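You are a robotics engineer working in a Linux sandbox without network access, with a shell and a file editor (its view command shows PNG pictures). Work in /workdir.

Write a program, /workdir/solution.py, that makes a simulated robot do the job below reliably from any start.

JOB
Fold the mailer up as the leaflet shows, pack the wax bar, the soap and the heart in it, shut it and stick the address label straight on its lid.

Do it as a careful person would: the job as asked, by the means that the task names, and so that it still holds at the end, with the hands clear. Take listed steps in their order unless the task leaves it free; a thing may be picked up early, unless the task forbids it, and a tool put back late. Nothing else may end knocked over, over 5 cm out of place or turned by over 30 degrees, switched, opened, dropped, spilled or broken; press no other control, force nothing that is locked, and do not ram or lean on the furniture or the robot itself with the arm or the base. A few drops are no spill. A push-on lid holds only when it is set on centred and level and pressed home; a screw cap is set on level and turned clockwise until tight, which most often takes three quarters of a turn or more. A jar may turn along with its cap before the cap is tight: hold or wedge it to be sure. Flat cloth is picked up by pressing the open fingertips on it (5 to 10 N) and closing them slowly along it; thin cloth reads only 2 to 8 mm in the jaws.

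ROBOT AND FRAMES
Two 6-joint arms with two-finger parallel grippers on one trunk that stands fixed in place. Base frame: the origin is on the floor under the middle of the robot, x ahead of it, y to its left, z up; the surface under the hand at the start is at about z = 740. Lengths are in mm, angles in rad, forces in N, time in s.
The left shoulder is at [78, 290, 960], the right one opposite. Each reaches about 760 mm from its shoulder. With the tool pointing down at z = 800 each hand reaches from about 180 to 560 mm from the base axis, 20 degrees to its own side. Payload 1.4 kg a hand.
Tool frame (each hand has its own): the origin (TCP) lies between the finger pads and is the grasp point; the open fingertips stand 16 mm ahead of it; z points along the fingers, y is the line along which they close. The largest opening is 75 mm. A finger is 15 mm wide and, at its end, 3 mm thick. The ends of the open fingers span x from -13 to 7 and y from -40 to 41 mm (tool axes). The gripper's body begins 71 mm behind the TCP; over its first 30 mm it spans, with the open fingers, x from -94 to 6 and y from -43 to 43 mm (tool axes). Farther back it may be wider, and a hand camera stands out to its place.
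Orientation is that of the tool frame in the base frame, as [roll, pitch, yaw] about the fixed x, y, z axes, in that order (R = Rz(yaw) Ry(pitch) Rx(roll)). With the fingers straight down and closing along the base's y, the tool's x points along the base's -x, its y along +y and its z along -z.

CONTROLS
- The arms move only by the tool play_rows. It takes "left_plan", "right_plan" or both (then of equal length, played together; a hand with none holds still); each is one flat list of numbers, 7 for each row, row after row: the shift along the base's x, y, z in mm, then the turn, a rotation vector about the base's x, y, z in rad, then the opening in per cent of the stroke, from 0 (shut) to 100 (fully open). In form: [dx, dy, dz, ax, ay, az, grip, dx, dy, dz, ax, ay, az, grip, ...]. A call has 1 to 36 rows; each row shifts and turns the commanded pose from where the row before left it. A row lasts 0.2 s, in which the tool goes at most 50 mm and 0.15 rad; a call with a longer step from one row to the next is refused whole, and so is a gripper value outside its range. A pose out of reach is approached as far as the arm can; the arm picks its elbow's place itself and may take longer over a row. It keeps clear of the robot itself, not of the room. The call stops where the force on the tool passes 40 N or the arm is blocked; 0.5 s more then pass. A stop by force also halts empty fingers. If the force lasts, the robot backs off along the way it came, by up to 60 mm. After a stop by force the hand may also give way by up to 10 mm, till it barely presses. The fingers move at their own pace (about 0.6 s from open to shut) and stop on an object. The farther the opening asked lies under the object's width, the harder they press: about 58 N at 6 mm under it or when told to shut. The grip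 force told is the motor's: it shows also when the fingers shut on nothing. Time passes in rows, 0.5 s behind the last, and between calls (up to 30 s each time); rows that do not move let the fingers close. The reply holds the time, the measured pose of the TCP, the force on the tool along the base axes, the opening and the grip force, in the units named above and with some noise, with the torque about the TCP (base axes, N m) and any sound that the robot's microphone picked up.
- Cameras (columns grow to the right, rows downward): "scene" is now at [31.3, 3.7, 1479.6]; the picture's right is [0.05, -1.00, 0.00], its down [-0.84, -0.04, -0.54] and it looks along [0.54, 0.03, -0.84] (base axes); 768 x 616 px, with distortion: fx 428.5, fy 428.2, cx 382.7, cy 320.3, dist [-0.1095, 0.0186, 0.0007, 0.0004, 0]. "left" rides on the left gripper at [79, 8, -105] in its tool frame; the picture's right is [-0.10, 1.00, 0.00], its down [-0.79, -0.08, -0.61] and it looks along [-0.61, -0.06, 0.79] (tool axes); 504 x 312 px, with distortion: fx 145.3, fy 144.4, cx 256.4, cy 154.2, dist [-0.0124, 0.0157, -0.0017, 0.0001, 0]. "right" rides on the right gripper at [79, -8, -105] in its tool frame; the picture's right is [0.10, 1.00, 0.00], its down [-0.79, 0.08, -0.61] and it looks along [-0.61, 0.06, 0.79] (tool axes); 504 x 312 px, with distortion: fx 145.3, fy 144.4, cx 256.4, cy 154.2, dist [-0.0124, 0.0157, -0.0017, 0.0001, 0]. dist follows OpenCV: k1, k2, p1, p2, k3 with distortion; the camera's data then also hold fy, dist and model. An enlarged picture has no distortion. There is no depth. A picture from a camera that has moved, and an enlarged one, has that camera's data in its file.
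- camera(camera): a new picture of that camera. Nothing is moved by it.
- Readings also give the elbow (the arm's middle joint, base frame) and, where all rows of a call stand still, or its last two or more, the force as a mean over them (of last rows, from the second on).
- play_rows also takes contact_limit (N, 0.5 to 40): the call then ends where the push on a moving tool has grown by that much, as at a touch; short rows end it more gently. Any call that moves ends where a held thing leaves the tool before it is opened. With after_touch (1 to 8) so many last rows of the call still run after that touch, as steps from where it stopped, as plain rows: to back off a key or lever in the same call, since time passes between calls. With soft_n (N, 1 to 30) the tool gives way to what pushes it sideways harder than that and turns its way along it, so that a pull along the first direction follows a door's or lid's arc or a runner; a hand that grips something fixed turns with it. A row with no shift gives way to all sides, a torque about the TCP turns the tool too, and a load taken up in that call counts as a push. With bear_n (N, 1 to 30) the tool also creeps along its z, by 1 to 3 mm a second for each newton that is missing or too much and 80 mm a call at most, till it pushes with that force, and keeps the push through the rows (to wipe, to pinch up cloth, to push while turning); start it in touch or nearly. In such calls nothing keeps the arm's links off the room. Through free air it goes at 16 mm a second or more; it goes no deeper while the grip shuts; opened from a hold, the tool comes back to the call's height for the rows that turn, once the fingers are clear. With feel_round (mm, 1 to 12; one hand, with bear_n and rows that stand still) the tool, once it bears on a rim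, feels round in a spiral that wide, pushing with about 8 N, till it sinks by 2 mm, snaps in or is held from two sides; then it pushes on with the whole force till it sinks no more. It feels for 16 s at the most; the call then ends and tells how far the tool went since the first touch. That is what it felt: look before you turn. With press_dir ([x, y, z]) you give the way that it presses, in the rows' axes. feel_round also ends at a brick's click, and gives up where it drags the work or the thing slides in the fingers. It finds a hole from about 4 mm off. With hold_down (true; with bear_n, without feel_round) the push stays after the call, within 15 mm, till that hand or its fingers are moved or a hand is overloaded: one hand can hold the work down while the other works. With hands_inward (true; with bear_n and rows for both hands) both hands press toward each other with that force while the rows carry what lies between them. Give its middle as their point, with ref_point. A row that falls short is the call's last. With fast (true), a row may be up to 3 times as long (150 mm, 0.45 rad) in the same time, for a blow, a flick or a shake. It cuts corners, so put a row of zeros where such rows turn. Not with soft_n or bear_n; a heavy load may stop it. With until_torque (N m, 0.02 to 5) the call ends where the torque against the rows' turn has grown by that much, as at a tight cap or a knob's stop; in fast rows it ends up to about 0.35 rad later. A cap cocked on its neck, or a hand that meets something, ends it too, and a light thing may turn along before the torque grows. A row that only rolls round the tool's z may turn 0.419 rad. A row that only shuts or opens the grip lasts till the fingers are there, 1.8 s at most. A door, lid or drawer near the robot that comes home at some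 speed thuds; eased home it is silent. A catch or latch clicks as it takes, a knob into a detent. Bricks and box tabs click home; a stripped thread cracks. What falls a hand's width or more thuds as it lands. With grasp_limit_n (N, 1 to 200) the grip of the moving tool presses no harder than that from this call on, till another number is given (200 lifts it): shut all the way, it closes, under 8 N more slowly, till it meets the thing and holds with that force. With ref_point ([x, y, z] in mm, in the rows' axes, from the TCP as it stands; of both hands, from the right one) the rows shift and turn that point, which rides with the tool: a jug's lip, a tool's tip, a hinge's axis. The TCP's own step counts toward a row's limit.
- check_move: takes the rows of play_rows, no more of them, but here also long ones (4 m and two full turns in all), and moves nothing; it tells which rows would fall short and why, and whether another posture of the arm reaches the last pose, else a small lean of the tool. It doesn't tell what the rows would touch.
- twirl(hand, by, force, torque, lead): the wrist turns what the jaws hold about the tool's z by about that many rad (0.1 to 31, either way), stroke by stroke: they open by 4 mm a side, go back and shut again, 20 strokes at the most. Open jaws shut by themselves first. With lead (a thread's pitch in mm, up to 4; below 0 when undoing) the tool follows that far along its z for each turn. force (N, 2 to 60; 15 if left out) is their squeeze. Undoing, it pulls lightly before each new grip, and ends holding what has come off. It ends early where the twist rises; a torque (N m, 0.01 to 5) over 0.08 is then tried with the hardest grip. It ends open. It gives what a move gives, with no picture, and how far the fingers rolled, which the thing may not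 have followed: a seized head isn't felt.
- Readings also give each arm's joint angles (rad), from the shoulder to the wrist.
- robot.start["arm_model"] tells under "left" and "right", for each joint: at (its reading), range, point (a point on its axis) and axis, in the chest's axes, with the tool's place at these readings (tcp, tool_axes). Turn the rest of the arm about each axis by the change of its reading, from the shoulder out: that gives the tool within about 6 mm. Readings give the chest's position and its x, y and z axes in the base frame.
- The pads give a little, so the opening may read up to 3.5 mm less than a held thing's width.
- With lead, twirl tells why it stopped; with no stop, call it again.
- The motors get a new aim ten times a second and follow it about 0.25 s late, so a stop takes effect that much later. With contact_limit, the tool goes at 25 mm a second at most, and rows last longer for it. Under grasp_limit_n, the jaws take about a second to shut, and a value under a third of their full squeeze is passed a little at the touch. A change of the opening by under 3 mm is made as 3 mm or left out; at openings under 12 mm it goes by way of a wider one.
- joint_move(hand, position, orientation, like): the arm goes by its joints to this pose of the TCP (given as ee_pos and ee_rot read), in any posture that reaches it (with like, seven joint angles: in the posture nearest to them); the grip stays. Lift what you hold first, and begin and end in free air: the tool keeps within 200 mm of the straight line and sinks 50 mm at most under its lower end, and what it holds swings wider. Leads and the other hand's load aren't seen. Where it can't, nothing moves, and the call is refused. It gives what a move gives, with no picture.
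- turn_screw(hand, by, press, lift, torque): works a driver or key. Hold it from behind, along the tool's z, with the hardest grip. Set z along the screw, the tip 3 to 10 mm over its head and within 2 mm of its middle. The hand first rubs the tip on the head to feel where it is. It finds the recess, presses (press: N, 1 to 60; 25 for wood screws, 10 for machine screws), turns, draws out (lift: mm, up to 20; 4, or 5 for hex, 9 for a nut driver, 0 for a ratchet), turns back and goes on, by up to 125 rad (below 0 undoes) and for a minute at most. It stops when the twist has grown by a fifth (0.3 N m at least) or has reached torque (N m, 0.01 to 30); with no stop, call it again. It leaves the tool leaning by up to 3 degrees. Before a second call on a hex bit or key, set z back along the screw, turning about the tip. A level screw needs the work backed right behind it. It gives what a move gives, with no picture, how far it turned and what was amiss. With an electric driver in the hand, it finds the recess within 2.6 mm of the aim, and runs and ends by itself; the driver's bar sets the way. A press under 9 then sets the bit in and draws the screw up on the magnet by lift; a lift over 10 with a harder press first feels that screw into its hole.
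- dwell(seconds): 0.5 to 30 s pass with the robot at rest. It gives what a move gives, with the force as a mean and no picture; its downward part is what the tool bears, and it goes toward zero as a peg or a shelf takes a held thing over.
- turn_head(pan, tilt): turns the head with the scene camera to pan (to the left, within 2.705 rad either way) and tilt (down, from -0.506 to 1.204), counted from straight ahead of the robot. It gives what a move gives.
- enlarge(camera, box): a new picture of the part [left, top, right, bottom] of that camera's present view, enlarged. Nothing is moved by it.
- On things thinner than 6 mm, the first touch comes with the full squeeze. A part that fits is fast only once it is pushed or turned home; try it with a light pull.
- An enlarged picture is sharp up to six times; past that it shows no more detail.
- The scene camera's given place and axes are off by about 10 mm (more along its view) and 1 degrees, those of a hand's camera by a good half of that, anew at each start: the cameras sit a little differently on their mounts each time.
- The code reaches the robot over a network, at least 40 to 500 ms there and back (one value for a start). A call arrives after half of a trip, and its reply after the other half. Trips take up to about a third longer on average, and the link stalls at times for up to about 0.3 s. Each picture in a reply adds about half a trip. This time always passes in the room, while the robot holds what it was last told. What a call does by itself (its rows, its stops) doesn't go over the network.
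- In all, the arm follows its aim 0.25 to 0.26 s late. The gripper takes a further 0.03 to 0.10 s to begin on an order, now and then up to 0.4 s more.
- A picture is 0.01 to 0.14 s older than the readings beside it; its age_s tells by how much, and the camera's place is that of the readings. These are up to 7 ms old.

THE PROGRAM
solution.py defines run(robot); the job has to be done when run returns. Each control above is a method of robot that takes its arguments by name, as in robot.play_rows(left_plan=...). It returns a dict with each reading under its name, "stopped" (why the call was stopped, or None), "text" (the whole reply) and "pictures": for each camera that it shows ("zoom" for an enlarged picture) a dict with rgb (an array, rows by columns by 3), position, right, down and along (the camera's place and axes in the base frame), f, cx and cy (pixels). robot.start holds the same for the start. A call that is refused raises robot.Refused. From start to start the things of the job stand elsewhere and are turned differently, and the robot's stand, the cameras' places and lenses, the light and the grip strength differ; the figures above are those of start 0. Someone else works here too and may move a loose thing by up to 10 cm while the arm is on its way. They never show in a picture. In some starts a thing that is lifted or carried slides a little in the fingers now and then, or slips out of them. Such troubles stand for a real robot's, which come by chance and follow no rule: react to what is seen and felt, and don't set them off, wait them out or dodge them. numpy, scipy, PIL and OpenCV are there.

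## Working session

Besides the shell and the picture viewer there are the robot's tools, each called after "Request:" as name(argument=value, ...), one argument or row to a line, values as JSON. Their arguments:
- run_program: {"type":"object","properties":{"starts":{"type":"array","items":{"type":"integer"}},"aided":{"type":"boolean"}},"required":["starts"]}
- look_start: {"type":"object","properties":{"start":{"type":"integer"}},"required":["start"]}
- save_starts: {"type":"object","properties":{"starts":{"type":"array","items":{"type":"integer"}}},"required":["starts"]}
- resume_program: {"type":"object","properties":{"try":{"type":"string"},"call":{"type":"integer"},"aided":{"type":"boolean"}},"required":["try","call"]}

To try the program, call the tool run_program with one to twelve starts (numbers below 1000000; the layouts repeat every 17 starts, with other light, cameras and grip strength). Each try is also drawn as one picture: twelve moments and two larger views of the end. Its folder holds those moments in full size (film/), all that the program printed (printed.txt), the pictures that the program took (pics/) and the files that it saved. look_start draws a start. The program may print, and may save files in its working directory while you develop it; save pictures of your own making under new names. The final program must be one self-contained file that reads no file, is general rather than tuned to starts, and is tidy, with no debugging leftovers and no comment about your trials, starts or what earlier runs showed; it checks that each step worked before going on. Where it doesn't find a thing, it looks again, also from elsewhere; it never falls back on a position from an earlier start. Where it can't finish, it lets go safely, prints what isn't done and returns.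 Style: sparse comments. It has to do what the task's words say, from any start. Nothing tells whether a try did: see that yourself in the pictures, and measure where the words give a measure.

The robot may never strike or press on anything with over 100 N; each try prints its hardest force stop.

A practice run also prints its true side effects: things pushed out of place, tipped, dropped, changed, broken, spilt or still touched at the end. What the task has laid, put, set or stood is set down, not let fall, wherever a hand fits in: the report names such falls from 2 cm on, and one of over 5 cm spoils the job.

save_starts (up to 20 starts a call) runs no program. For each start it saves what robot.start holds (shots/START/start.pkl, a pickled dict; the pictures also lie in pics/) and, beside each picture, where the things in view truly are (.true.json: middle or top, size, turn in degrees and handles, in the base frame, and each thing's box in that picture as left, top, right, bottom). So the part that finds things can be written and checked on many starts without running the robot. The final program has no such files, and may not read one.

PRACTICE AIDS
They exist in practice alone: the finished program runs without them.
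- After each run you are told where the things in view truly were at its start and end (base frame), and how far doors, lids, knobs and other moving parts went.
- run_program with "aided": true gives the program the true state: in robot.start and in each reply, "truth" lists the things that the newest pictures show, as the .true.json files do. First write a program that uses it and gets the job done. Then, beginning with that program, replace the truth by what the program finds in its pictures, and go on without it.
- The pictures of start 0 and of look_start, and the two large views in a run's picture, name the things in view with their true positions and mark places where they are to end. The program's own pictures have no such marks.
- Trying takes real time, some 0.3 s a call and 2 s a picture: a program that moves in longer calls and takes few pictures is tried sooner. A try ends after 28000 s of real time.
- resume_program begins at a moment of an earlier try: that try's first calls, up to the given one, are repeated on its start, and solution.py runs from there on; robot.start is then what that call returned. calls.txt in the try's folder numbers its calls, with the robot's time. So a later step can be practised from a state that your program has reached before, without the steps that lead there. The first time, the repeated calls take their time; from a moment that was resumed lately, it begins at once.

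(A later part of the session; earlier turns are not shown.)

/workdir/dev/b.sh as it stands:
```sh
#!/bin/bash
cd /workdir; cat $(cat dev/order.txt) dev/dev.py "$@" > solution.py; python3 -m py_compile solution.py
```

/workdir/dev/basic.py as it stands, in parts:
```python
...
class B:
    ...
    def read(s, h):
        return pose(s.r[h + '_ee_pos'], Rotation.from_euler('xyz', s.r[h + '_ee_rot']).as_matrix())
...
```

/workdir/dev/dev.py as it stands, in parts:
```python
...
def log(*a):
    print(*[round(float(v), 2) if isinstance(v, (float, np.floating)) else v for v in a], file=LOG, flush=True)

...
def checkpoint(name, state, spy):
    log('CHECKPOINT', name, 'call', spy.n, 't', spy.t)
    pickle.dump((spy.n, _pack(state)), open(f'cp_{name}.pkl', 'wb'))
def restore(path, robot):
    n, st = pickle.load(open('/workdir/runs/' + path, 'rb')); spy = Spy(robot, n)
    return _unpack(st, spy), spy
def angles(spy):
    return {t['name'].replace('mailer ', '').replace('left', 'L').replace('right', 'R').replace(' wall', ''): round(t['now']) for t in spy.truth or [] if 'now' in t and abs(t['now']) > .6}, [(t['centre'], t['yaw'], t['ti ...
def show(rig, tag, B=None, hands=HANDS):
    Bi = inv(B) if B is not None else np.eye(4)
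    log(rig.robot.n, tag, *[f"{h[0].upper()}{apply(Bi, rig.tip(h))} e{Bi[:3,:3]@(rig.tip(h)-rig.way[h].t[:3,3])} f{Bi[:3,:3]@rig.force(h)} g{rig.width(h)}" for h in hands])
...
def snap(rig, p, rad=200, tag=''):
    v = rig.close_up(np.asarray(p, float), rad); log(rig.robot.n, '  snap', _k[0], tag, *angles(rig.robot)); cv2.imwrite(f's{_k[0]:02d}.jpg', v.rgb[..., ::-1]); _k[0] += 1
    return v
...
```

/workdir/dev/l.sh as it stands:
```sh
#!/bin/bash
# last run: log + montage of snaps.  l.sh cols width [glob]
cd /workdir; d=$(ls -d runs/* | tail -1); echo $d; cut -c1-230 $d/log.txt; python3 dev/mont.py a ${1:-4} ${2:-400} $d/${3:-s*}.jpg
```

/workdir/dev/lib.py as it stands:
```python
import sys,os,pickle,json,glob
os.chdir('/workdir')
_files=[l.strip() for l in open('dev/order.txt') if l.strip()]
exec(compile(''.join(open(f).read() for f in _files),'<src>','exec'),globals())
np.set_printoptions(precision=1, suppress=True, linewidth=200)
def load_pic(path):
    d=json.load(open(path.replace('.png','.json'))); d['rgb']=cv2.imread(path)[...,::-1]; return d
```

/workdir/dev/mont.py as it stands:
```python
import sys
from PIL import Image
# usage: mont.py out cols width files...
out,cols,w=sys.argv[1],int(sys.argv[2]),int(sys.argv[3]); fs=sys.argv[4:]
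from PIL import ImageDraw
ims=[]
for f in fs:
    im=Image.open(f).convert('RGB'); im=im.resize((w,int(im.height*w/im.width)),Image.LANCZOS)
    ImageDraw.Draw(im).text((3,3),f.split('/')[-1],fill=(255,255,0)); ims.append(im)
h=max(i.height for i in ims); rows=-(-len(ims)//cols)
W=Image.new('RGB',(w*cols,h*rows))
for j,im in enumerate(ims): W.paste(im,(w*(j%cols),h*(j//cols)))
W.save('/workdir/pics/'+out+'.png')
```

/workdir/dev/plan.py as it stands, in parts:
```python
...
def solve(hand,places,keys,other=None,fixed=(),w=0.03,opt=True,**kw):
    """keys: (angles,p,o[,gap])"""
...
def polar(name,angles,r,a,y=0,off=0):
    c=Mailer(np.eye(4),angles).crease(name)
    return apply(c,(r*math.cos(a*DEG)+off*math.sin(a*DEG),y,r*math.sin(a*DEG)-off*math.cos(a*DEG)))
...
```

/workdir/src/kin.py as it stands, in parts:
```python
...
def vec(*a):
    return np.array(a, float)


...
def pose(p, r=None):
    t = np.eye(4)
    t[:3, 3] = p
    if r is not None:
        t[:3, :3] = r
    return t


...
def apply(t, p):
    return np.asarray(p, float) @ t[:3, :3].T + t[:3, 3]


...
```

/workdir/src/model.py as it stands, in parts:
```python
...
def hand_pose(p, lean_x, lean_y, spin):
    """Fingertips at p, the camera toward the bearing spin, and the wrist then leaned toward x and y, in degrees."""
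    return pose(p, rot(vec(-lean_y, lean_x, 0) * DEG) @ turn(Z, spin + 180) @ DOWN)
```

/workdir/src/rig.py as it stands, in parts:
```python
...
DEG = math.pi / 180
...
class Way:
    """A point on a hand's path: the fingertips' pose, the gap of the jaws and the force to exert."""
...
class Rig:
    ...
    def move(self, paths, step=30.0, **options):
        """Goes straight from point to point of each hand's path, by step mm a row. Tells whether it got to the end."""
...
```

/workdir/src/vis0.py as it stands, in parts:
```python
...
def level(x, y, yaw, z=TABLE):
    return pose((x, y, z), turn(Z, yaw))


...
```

```bash
cd /workdir
cat > dev/p2.py <<'EOF'
exec(open('/workdir/dev/plan.py').read())
A=[level(385,0,-3),level(385,20,3),level(435,10,0)]
base={'back':79}
sw=[base|{'front':a} for a in (60,90,115,140)]
for hp in ((-60,15,2.7),(-30,15,2.7),(-75,15,2.7)):
  print('hold',hp)
  o=solve(L,A,[(base,vec(*hp),(-15,0,150))],sweep=sw)[0]
  H=(L,hand_pose(hp,*o))
  for x in (35,):
    solve(R,A,[(base,vec(x,-124,0),(0,20,180)),(base|{'front':4},vec(x,-123,4),(0,-35,180)),(base|{'front':4},vec(x,-123,8),(0,-50,180))],H,opt=False)
    solve(R,A,[(base|{'front':a},polar('front',base,48,a,x,3),(0,-t,180)) for a,t in ((40,45),(90,40),(140,35))],H,opt=False)
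EOF
python3 dev/p2.py
```

```text
hold (-60, 15, 2.7)
room card table trunk feeder other leaflet
[-60  15   3] (-16, 2, 159) [94  0 40 20 99 81 99] q [ 49  37 108  22 100  23]
room card table trunk feeder other leaflet
[  35 -124    0] (0, 20, 180) [ -2   4  34  99  99 -32  99] q [ 30  60  68  63 107  35]
[  35 -123    4] (0, -35, 180) [76  6 28 99 18  8 99] q [ 10  45 104  22  56  16]
[  35 -123    8] (0, -50, 180) [ 51   7  12  99 -10  20  99] q [  5  49 105  16  40  12]
room card table trunk feeder other leaflet
[ 35 -98  30] (0, -45, 180) [61 -4 41 99 24  4 99] q [ 10  44 105  18  46  18]
[ 35 -62  49] (0, -40, 180) [ 71   4  68  99  58 -24  99] q [ 17  41 101  22  52  25]
[ 35 -24  35] (0, -35, 180) [ 60   7  59  99  84 -34  99] q [23 45 96 22 59 31]
hold (-30, 15, 2.7)
room card table trunk feeder other leaflet
[-30  15   3] (-15, 1, 162) [83  0 41 51 99 81 99] q [ 46  42  99  27 100  23]
room card table trunk feeder other leaflet
[  35 -124    0] (0, 20, 180) [ -2   4  34  99  99 -32  99] q [ 30  60  68  63 107  35]
[  35 -123    4] (0, -35, 180) [76  6 28 99 18 12 99] q [ 10  45 104  22  56  16]
[  35 -123    8] (0, -50, 180) [ 51   7  12  99 -10  31  99] q [  5  49 105  16  40  12]
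room card table trunk feeder other leaflet
[ 35 -98  30] (0, -45, 180) [61 -4 41 99 24 14 99] q [ 10  44 105  18  46  18]
[ 35 -62  49] (0, -40, 180) [ 71   4  68  99  58 -15  99] q [ 17  41 101  22  52  25]
[ 35 -24  35] (0, -35, 180) [ 60   7  59  99  84 -23  99] q [23 45 96 22 59 31]
hold (-75, 15, 2.7)
room card table trunk feeder other leaflet
[-75  15   3] (-21, 2, 157) [88  0 38  4 99 81 99] q [ 53  34 115  16 105  24]
room card table trunk feeder other leaflet
[  35 -124    0] (0, 20, 180) [ -2   4  34  99  99 -27  99] q [ 30  60  68  63 107  35]
[  35 -123    4] (0, -35, 180) [76  6 28 99 18 -6 99] q [ 10  45 104  22  56  16]
[  35 -123    8] (0, -50, 180) [ 51   7  12  99 -10  10  99] q [  5  49 105  16  40  12]
room card table trunk feeder other leaflet
[ 35 -98  30] (0, -45, 180) [61 -4 41 99 24 -1 99] q [ 10  44 105  18  46  18]
[ 35 -62  49] (0, -40, 180) [ 71   4  68  99  58 -23  99] q [ 17  41 101  22  52  25]
[ 35 -24  35] (0, -35, 180) [ 60   7  59  99  84 -28  99] q [23 45 96 22 59 31]
```

```bash
cd /workdir; cat > dev/e14.py <<'EOF'
def run(robot):
    (rig,m,edge),robot=restore('032_start4/cp_B1.pkl',robot)
    B=m.place
    def H(p,o,f=(0,0,0),gap=0,off=(0,0,0)): return Way(B@hand_pose(vec(*p),*o)@pose(-vec(*off)),gap,B[:3,:3]@vec(*f))
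    def S(tag): show(rig,tag,B,[L]); snap(rig,apply(B,(0,60,80)),200); log(robot.t,[(t['name'][7:],t['now']) for t in robot.truth if t.get('now')],angles(robot)[1])
    def P(a,r=45,F=0): return H((-30,59+r*math.cos(a*DEG)+3*math.sin(a*DEG),1.35+r*math.sin(a*DEG)-3*math.cos(a*DEG)),(0,max(135-a,5),180),F*vec(0,-math.sin(a*DEG),math.cos(a*DEG)))
    off=H((-30,120,50),(-10,55,180))
    rig.move({R:H((-25,-25,2),(-1,-48,179),(0,0,-20))})
    rig.move({L:[P(b,F=2) for b in (70,85,100,112,125)]+[P(138,F=12)]},12); robot.dwell(seconds=4); S(138)
    rig.move({L:[P(b) for b in range(130,70,-15)]+[off]},12); S('rest')
    rig.move({L:[H((-30,200,120),(-10,45,180)),H((-30,200,270),(-20,20,180))]},30)
    checkpoint('B2',[rig,m,edge],robot)
    def Q(a,r=215): return H((-30,59+r*math.cos(a*DEG)-3*math.sin(a*DEG),1.35+r*math.sin(a*DEG)+3*math.cos(a*DEG)),(-20,0,180))
    rig.move({L:[Q(92,260),Q(92)]},30)
    for a in (65,50,35,20):
        rig.move({L:[Q(b) for b in (*range(85,a,-15),a)]},25); robot.dwell(seconds=8); S(a)
        rig.move({L:[Q(b) for b in (*range(a+15,92,15),92)]},25); S('rest')
EOF
dev/b.sh dev/e14.py
```

```text
(no output)
```

Request:
resume_program(
  try="runs/032_start4",
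  call=74,
  aided=true,
)

```text
start 4: the program ran to its end; ended at 202 s after 28 calls; force stops 0; side effects: order box is still touched; picture: runs/035_start4/film.png
truly, at the start (base frame, mm): mailer middle [386.0, -65.0, 741.0], turned -15.0 degrees; wax bar middle [228.0, 450.0, 748.0], turned -87.0 degrees; mailer inside top [387.0, -61.0, 743.0], turned -15.0 degrees; soap middle [506.0, 306.0, 748.0], turned 0.0 degrees; heart middle [272.0, 283.0, 748.0], turned 176.0 degrees; address label middle [385.0, -379.0, 815.0], turned -63.0 degrees; mailer front wall middle [364.0, -153.0, 741.0], turned to 0.0 degrees (shut 90.0, open 0.0); mailer left lid wing middle [325.0, 137.0, 741.0], turned to 0.0 degrees (shut 90.0, open 0.0); mailer left front ear middle [247.0, -121.0, 741.0], turned to -0.0 degrees (shut 90.0, open 0.0); mailer left outer wall middle [261.0, -33.0, 741.0], turned to -0.0 degrees (shut 90.0, open 0.0); mailer tuck flap middle [453.0, 191.0, 741.0], turned to -0.0 degrees (shut 90.0, open 0.0); mailer left wall top middle [227.0, -24.0, 741.0], turned to 0.0 degrees (shut 90.0, open 0.0); mailer lid middle [431.0, 109.0, 741.0], turned to -0.0 degrees (shut 90.0, open 0.0); mailer back wall middle [409.0, 23.0, 741.0], turned to -0.0 degrees (shut 90.0, open 0.0); mailer left inner wall middle [194.0, -15.0, 741.0], turned to 0.0 degrees (shut 90.0, open 0.0); mailer left back ear middle [291.0, 52.0, 741.0], turned to 0.0 degrees (shut 90.0, open 0.0)
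truly, at the end (base frame, mm): mailer middle [385.0, -31.0, 741.0], turned -1.0 degrees; wax bar middle [228.0, 450.0, 748.0], turned -87.0 degrees; mailer inside top [385.0, -27.0, 743.0], turned -1.0 degrees; soap middle [506.0, 306.0, 748.0], turned 0.0 degrees; heart middle [272.0, 283.0, 748.0], turned 176.0 degrees; address label middle [385.0, -379.0, 815.0], turned -63.0 degrees; mailer front wall middle [383.0, -122.0, 741.0], turned to 0.0 degrees (shut 90.0, open 0.0); mailer left front ear middle [262.0, -119.0, 742.0], turned to 0.0 degrees (shut 90.0, open 0.0); mailer left outer wall middle [255.0, -29.0, 741.0], turned to 0.0 degrees (shut 90.0, open 0.0); mailer back wall middle [386.0, 55.0, 757.0], turned to 29.8 degrees (shut 90.0, open 0.0); mailer left wall top middle [220.0, -29.0, 742.0], turned to 0.0 degrees (shut 90.0, open 0.0); mailer right front ear middle [504.0, -122.0, 742.0], turned to 0.0 degrees (shut 90.0, open 0.0); mailer left back ear middle [265.0, 56.0, 756.0], turned to -1.0 degrees (shut 90.0, open 0.0); mailer right outer wall middle [515.0, -33.0, 741.0], turned to 0.0 degrees (shut 90.0, open 0.0); mailer left inner wall middle [186.0, -28.0, 742.0], turned to -0.0 degrees (shut 90.0, open 0.0); mailer right back ear middle [507.0, 52.0, 756.0], turned to -1.0 degrees (shut 90.0, open 0.0)
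truly, parts that move: mailer front wall turns from 90 (shut) to 0 (open) degrees: 0 at the start, 0 to 0 on the way, 0 at the end; mailer left lid wing turns from 90 (shut) to 0 (open) degrees: 0 at the start, 0 to 0 on the way, 0 at the end; mailer left front ear turns from 90 (shut) to 0 (open) degrees: -0 at the start, -0 to -0 on the way, 0 at the end; mailer left outer wall turns from 90 (shut) to 0 (open) degrees: -0 at the start, -0 to -0 on the way, 0 at the end; mailer tuck flap turns from 90 (shut) to 0 (open) degrees: -0 at the start, -0.1 to 1.2 on the way, -0.1 at the end; mailer left wall top turns from 90 (shut) to 0 (open) degrees: 0 at the start, 0 to 0 on the way, 0 at the end; mailer lid turns from 90 (shut) to 0 (open) degrees: -0 at the start, -2.6 to 1.2 on the way, -2.3 at the end; mailer back wall turns from 90 (shut) to 0 (open) degrees: -0 at the start, -0 to 139.8 on the way, 29.8 at the end
```

```bash
cd /workdir; dev/l.sh 5 300 | grep -v snap
```

```text
runs/035_start4
77 138 L[-30.4  24.5  31.9] e[-0.4 -3.  -1.8] f[ 0.2 -7.3 -8. ] g0.0
133.8 [('back wall', 139.8), ('lid', -2.6), ('left back ear', -10.4)] [([385.0, -31.0, 741.0], -1.0, 0)]
79 rest L[-31.7 120.1  48.6] e[-1.7  0.1 -1.4] f[0.2 0.3 0.6] g0.0
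138.4 [('back wall', 78.3), ('lid', -0.6), ('left back ear', -1.0), ('tuck flap', -0.1)] [([385.0, -31.0, 741.0], -1.0, 0)]
CHECKPOINT B2 call 81 t 141.2
84 65 L[-29.4 146.1 196.4] e[ 0.6 -1.  -1.1] f[-0.1  0.5  0.7] g0.0
153.9 [('tuck flap', -0.1), ('lid', -0.6), ('back wall', 65.2), ('left back ear', -1.0)] [([385.0, -31.0, 741.0], -1.0, 0)]
86 rest L[-31.   48.1 216.9] e[-1.  -0.4  0.8] f[-0.1 -0.  -0.3] g0.0
155.9 [('back wall', 65.2), ('tuck flap', -0.1), ('lid', -0.6), ('left back ear', -1.0)] [([385.0, -31.0, 741.0], -1.0, 0)]
89 50 L[-30.2 193.  168.1] e[-0.2 -1.9  0.1] f[ 0.2  0.2 -0.1] g0.0
167.3 [('tuck flap', -0.1), ('lid', -1.0), ('back wall', 50.7), ('left back ear', -1.0)] [([385.0, -31.0, 741.0], -1.0, 0)]
91 rest L[-31.6  47.8 215.3] e[-1.6 -0.7 -0.8] f[-0.   0.1  0.2] g0.0
169.9 [('back wall', 57.2), ('tuck flap', -0.1), ('left back ear', -1.0), ('lid', -1.0)] [([385.0, -31.0, 741.0], -1.0, 0)]
94 35 L[-29.9 231.3 126.4] e[ 0.1 -2.1 -0.7] f[-0.3  0.2  0.7] g0.0
181.9 [('tuck flap', -0.1), ('lid', -2.2), ('back wall', 36.2), ('left back ear', -1.0)] [([385.0, -31.0, 741.0], -1.0, 0)]
96 rest L[-32.2  47.4 213.9] e[-2.2 -1.1 -2.2] f[-0.1  0.3  0.8] g0.0
185.1 [('back wall', 47.4), ('left back ear', -1.0), ('lid', -2.1), ('tuck flap', -0.1)] [([385.0, -31.0, 741.0], -1.0, 0)]
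99 20 L[-30.4 256.5  77.6] e[-0.4 -3.6 -0.1] f[-0.1  0.4  0.3] g0.0
197.8 [('tuck flap', -0.1), ('lid', -2.3), ('back wall', 21.4), ('left back ear', -1.0)] [([385.0, -31.0, 741.0], -1.0, 0)]
101 rest L[-31.1  48.2 216.6] e[-1.1 -0.3  0.5] f[ 0.1  0.2 -0.2] g0.0
201.6 [('back wall', 29.8), ('left back ear', -1.0), ('right back ear', -1.0)] [([385.0, -31.0, 741.0], -1.0, 0)]
```

```bash
cd /workdir; cat dev/order.txt; wc -l src/*.py dev/*.py; cat dev/b.sh dev/l.sh; ls runs | tail -5
```

```text
src/kin.py
src/vis0.py
src/blank.py
src/rig.py
src/model.py
src/track.py
src/calib.py
src/slide.py
   10 src/blank.py
   48 src/calib.py
  100 src/kin.py
  137 src/model.py
  239 src/rig.py
  124 src/slide.py
  129 src/track.py
  161 src/vis0.py
   61 dev/basic.py
   31 dev/cal1.py
   31 dev/cal2.py
   64 dev/dev.py
   14 dev/e1.py
   18 dev/e10.py
   21 dev/e11.py
   22 dev/e12.py
   21 dev/e13.py
   17 dev/e14.py
   26 dev/e2.py
   20 dev/e3.py
   21 dev/e4.py
   18 dev/e5.py
   27 dev/e6.py
   15 dev/e7.py
   17 dev/e8.py
   12 dev/e9.py
   42 dev/geo.py
    4 dev/half.py
    7 dev/lib.py
   13 dev/mont.py
    8 dev/p1.py
   11 dev/p2.py
   32 dev/plan.py
    6 dev/t1.py
   10 dev/t2.py
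    8 dev/t3.py
   14 dev/t4.py
   14 dev/t_kin.py
   16 dev/top.py
 1589 total
#!/bin/bash
cd /workdir; cat $(cat dev/order.txt) dev/dev.py "$@" > solution.py; python3 -m py_compile solution.py
#!/bin/bash
# last run: log + montage of snaps.  l.sh cols width [glob]
cd /workdir; d=$(ls -d runs/* | tail -1); echo $d; cut -c1-230 $d/log.txt; python3 dev/mont.py a ${1:-4} ${2:-400} $d/${3:-s*}.jpg
031_start4
032_start4
033_start4
034_start4
035_start4
```

```bash
cd /workdir; cat src/kin.py src/rig.py
```

```text
import math
import time

import cv2
import numpy as np
from scipy import ndimage, optimize, spatial
from scipy.spatial.transform import Rotation

L, R = "left", "right"
HANDS = (L, R)
SIDE = {L: 1.0, R: -1.0}
X, Y, Z = np.eye(3)
DOWN = np.diag([-1.0, 1.0, -1.0])


def vec(*a):
    return np.array(a, float)


def unit(v):
    return np.asarray(v, float) / np.linalg.norm(v)


def rot(v):
    return cv2.Rodrigues(np.asarray(v, float))[0]


def rotvec(m):
    return Rotation.from_matrix(m).as_rotvec()


def turn(axis, deg):
    return rot(np.asarray(axis, float) * math.radians(deg))


def pose(p, r=None):
    t = np.eye(4)
    t[:3, 3] = p
    if r is not None:
        t[:3, :3] = r
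    return t


def inv(t):
    return pose(-t[:3, :3].T @ t[:3, 3], t[:3, :3].T)


def apply(t, p):
    return np.asarray(p, float) @ t[:3, :3].T + t[:3, 3]


def nudge(v):
    return pose(v[:3], rot(v[3:6]))


def wrap(deg):
    return (deg + 180.0) % 360.0 - 180.0


Q_REF = vec(0, 0, math.pi / 2, math.pi / 2, math.pi / 2, 0)
Q_MIN = vec(-2.583, -1.535, 0.035, -1.535, 0.035, -2.059)
Q_MAX = vec(3.019, 2.059, 3.054, 1.535, 3.106, 2.059)


def chain(hand, q):
    """Tool pose, joint points and joint axes for the six joint angles."""
    s = SIDE[hand]
    y = 300.0 * s
    points = vec((60, y, 919), (80, y, 960), (80, y, 1224), (325, y, 1284), (325, y, 1210), (325, y, 1174.7))
    axes = vec(-s * Z, Y, Y, Y, s * X, s * Z)
    t = np.eye(4)
    for j in range(6):
        r = rot(axes[j] * (q[j] - Q_REF[j]))
        step = pose(points[j] - r @ points[j], r)
        points[j], axes[j] = apply(t, points[j]), t[:3, :3] @ axes[j]
        t = t @ step
    return t @ pose((281, y, 1043.7), DOWN), points, axes


def solve_arm(hand, t):
    """Joint angles for a tool pose, and the least distance to a joint limit (below 0: out of reach)."""
    s = SIDE[hand]
    w = apply(t, (-44, 0, -166.3)) - vec(60, 300 * s, 960)
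    az = math.atan2(w[1], w[0])
    r = rot(-az * Z) @ t[:3, :3]
    side = math.asin(np.clip(r[1, 2], -1, 1))
    pitch = math.atan2(-r[0, 2], -r[2, 2])
    m = (rot(pitch * Y) @ rot(side * X)).T @ r @ DOWN
    roll = math.atan2(m[1, 0], m[0, 0])
    u = math.hypot(w[0], w[1]) - 20 + 74 * math.sin(pitch)
    v = w[2] + 74 * math.cos(pitch)
    a, b, d = 264.0, math.hypot(245, 60), math.hypot(u, v)
    c = (a * a + b * b - d * d) / (2 * a * b)
    inner = math.acos(np.clip(c, -1, 1))
    q2 = math.atan2(u, v) - math.asin(np.clip(b * math.sin(inner) / d, -1, 1))
    q3 = math.pi / 2 + math.pi / 2 + math.atan2(60, 245) - inner
    q4 = math.pi / 2 + pitch - q2 - (q3 - math.pi / 2)
    q = vec(-s * az, q2, q3, q4, math.pi / 2 + s * side, s * roll)
    room = min((q - Q_MIN).min(), (Q_MAX - q).min(), (a + b - d) / 100)
    return q, room


# Hand poses are those of the fingertips' end, 16 mm ahead of the TCP.
TIP = pose((0, 0, 16.0))
DEG = math.pi / 180
PARK = {h: pose((240, 450 * SIDE[h], 960), turn(Z, 35 * SIDE[h]) @ DOWN) for h in HANDS}


class GiveUp(Exception):
    pass


def frame(z, y):
    z = unit(z)
    y = unit(y - z * np.dot(y, z))
    return np.column_stack([np.cross(y, z), y, z])


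def blend(a, b, s):
    return pose(a[:3, 3] * (1 - s) + b[:3, 3] * s, rot(rotvec(b[:3, :3] @ a[:3, :3].T) * s) @ a[:3, :3])


def shifted(t, d):
    return pose(t[:3, 3] + d, t[:3, :3])


class Arm:
    """One arm's true kinematics: joint offsets, sag, the base's and the camera's mounting."""

    SPREAD = vec(1, 2, 2, 5, 2, 1.5, 25, 6, 10, 1, 1, 1, 5, 5, 5, 0.7, 0.7, 0.7, 0.1, 0.1, 0.3, 0.5)
    EXPECTED = np.concatenate([np.zeros(18), (0.03, -0.05, 0.5, 1.0)])

    def __init__(self, hand):
        self.hand = hand
        self.x = self.EXPECTED.copy()
        self.mount = None
        self.shots = []
        self.tip_ray = None

    def load(self, q):
        t, p, a = chain(self.hand, q)
        masses = ((1.2, (p[1] + p[2]) / 2), (1.0, (p[2] + p[3]) / 2), (0.45, p[4]), (0.4, p[5]), (0.7, apply(t, (-40, 0, -90))))
        m, c = vec(*[m for m, _ in masses]), vec(*[c for _, c in masses])
        return vec(*[9.81e-3 * np.cross(m[j - 1:] @ (c[j - 1:] - p[j]), -Z) @ a[j] for j in range(1, 5)])

    def base(self, x):
        foot = pose((60, 300 * SIDE[self.hand], 919))
        return foot @ nudge(np.concatenate([x[6:9], x[9:12] * DEG])) @ inv(foot)

    def slack(self, x, load):
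        return (x[:6] + np.concatenate([[0], x[18:22] * load, [0]])) * DEG

    def tip(self, q, x=None, load=None):
        x = self.x if x is None else x
        return self.base(x) @ chain(self.hand, q + self.slack(x, self.load(q) if load is None else load))[0] @ TIP

    def lens(self, x=None):
        x = self.x if x is None else x
        return self.mount @ nudge(np.concatenate([x[12:15], x[15:18] * DEG]))

    def joints(self, t):
        """Joint readings that put the fingertips at t, and the room left to the joints' limits."""
        q, room = solve_arm(self.hand, inv(self.base(self.x)) @ t @ inv(TIP))
        q = q - self.slack(self.x, self.load(q))
        return q, min(room + 0.1 if room > -0.1 and q[2] > 0.25 else room, (q - Q_MIN).min(), (Q_MAX - q).min())

    def lever(self, q):
        """Joint torques in N m for each newton that the fingertips exert."""
        t, p, a = chain(self.hand, q)
        return np.cross(a, (t @ TIP)[:3, 3] - p) / 1000

    def fit(self):
        def error(x):
            lens, out = self.lens(x), [0.5 * (x - self.EXPECTED) / self.SPREAD]
            for q, load, seen, _ in self.shots:
                t, s = self.tip(q, x, load), seen @ inv(lens)
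                out += [t[:3, 3] - s[:3, 3], cv2.Rodrigues(t[:3, :3] @ s[:3, :3].T)[0].ravel() * 3 / DEG]
            if self.tip_ray is not None:
                v = apply(inv(lens), (5.5, 0, 0))
                out.append((v[:2] - self.tip_ray * v[2]) * (3, 1))
            return np.concatenate(out)

        fit = optimize.least_squares(error, self.x, loss="soft_l1", x_scale=self.SPREAD, max_nfev=12)
        self.x = fit.x
        return np.linalg.norm(fit.fun[22:22 + 6 * len(self.shots)].reshape(-1, 6), axis=1)


class Way:
    """A point on a hand's path: the fingertips' pose, the gap of the jaws and the force to exert."""

    def __init__(self, t=None, gap=None, force=(0, 0, 0)):
        self.t, self.gap, self.force = t, gap, np.asarray(force, float)

    def after(self, last):
        return Way(last.t if self.t is None else self.t, last.gap if self.gap is None else self.gap, self.force)


class Rig:
    """Moves both hands to true poses and takes pictures whose cameras are placed truly."""

    GAIN = vec(80, 80, 80, 10, 10, 10)
    STICTION = vec(0.2, 0.3, 0.3, 0.22, 0.2, 0.2) * DEG

    def __init__(self, robot):
        self.robot = robot
        self.reply = robot.start
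        self.arm = {h: Arm(h) for h in HANDS}
        self.way, self.sent, self.aim, self.lead = {}, {}, {}, {}
        self.scene_fix = np.eye(4)
        self.scene = None
        self.sounds = ""
        for h in HANDS:
            self.rest(h, self.width(h))
            self.arm[h].mount = inv(self.reading(h) @ TIP) @ View(robot.start["pictures"][h]).given

    def rest(self, hand, gap):
        self.way[hand], self.sent[hand] = Way(self.at(hand), gap), self.reading(hand)
        self.aim[hand], self.lead[hand] = self.joints(hand), np.zeros(6)

    def reading(self, hand):
        return pose(self.reply[hand + "_ee_pos"], Rotation.from_euler("xyz", self.reply[hand + "_ee_rot"]).as_matrix())

    def joints(self, hand):
        return solve_arm(hand, self.reading(hand))[0]

    def at(self, hand):
        return self.arm[hand].tip(self.joints(hand))

    def tip(self, hand):
        return self.at(hand)[:3, 3]

    def width(self, hand):
        return self.reply[hand + "_grip_width"]

    def force(self, hand):
        """What the fingertips exert, from how far the joints trail their aim."""
        q = self.joints(hand)
        return np.linalg.lstsq(self.arm[hand].lever(q) / self.GAIN[:, None], self.aim[hand] - q, rcond=None)[0]

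    def legs(self, paths):
        paths = {h: p if isinstance(p, list) else [p] for h, p in paths.items() if p is not None}
        here = {h: self.way[h] for h in paths}
        for i in range(max(map(len, paths.values()))):
            ways = {h: p[min(i, len(p) - 1)] for h, p in paths.items()}
            there = {h: (w if isinstance(w, Way) else Way(w)).after(here[h]) for h, w in ways.items()}
            yield here, there
            here = there

    def move(self, paths, step=30.0, **options):
        """Goes straight from point to point of each hand's path, by step mm a row. Tells whether it got to the end."""
        rows = []
        for here, there in self.legs(paths):
            n = max(max(np.linalg.norm(b.t[:3, 3] - here[h].t[:3, 3]) / step, np.linalg.norm(b.force - here[h].force) / 3,
                        np.linalg.norm(rotvec(b.t[:3, :3] @ here[h].t[:3, :3].T)) / min(0.13, 0.03 + 0.007 * step))
                    for h, b in there.items())
            n = max(1, math.ceil(n - 1e-6))
            for s in np.arange(1, n + 1) / n:
                rows.append({h: Way(blend(here[h].t, b.t, s), here[h].gap * (1 - s) + b.gap * s, here[h].force * (1 - s) + b.force * s)
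                             for h, b in there.items()})
        return self.play(rows, **options)

    def travel(self, paths):
        """Goes through free air from point to point by the joints, so that every pose on the way can be reached."""
        rows = []
        for here, there in self.legs(paths):
            ends = {h: [np.clip(self.arm[h].joints(w[h].t)[0], Q_MIN + 0.02, Q_MAX - 0.02) for w in (here, there)] for h in here}
            n = math.ceil(max(np.abs((b - a) / (0.09, 0.1, 0.1, 0.12, 0.12, 0.13)).max() for a, b in ends.values()) + 1e-6)
            for s in np.arange(1, n + 1) / n:
                rows.append({h: Way(self.arm[h].tip(a + (b - a) * s), there[h].gap) for h, (a, b) in ends.items()})
        return self.play(rows)

    def play(self, rows, **options):
        hands, steps = list(rows[0]), []
        sent, aim, lead = dict(self.sent), dict(self.aim), dict(self.lead)
        for row in rows:
            last, d = dict(sent), {}
            for h, way in row.items():
                q = self.arm[h].joints(way.t)[0]
                q = q + self.arm[h].lever(q) @ way.force / self.GAIN
                aim[h], lead[h] = q, np.clip(lead[h] + 2 * (q - aim[h]), -self.STICTION, self.STICTION)
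                sent[h] = chain(h, q + lead[h])[0]
                d[h] = np.concatenate([sent[h][:3, 3] - last[h][:3, 3], rotvec(sent[h][:3, :3] @ last[h][:3, :3].T)])
            n = math.ceil(max(max(np.linalg.norm(v[:3]) / 49, np.linalg.norm(v[3:]) / 0.147, 1e-3) for v in d.values()))
            steps += [{h: (d[h] / n, row[h], blend(last[h], sent[h], (k + 1) / n), aim[h], lead[h]) for h in hands} for k in range(n)]
        for i in range(0, len(steps), 36):
            part = steps[i:i + 36]
            plans = {h + "_plan": [float(v) for s in part for v in (*s[h][0], np.clip(s[h][1].gap / 0.75, 0, 100))] for h in hands}
            self.heard(self.robot.play_rows(**plans, **options))
            for h in hands:
                _, self.way[h], self.sent[h], self.aim[h], self.lead[h] = part[-1][h]
            if self.reply["stopped"] or "out of reach" in self.reply["text"]:
                for h in hands:
                    self.rest(h, self.way[h].gap)
                return False
        return True

    def settle(self, hand, target, within=1.0, axes=np.eye(3), tries=3):
        """Shifts the aim until the fingertips are at the target along the given axes."""
        for _ in range(tries):
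            miss = (target - self.tip(hand)) @ axes.T @ axes
            if np.linalg.norm(miss) < within:
                break
            way = self.way[hand]
            self.move({hand: Way(shifted(way.t, 0.8 * miss), force=way.force)})

    def heard(self, reply):
        self.reply = reply
        self.sounds += " ".join(s for s in reply["text"].split("\n") if "click" in s or "thud" in s)

    def grip(self, hand, gap, **options):
        self.move({hand: Way(gap=gap, force=self.way[hand].force)}, **options)

    def scene_view(self):
        self.scene = View(self.robot.camera(camera="scene")["pictures"]["scene"])
        self.scene.pose = self.scene.given @ self.scene_fix
        return self.scene

    def close_up(self, point, radius):
        s = self.scene
        uv = s.project(point)
        half = radius * s.f[0] / np.linalg.norm(point - s.pose[:3, 3]) * vec(1, s.h / s.w)
        box = np.clip(np.concatenate([uv - half, uv + half]), 0, (s.w, s.h, s.w, s.h))
        view = View(self.robot.enlarge(camera="scene", box=[int(v) for v in box])["pictures"]["zoom"])
        view.pose = s.pose
        return view

    def hand_view(self, hand, box=None):
        if box is None:
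            view = View(self.robot.camera(camera=hand)["pictures"][hand])
        else:
            view = View(self.robot.enlarge(camera=hand, box=box)["pictures"]["zoom"])
        view.pose = self.at(hand) @ self.arm[hand].lens()
        return view

    def look_at(self, point):
        d = point - vec(30, 0, 1480)
        pan, tilt = math.atan2(d[1], d[0]), math.atan2(-d[2], math.hypot(d[0], d[1]))
        self.heard(self.robot.turn_head(pan=pan, tilt=min(tilt, 1.2)))
        return self.scene_view()
```

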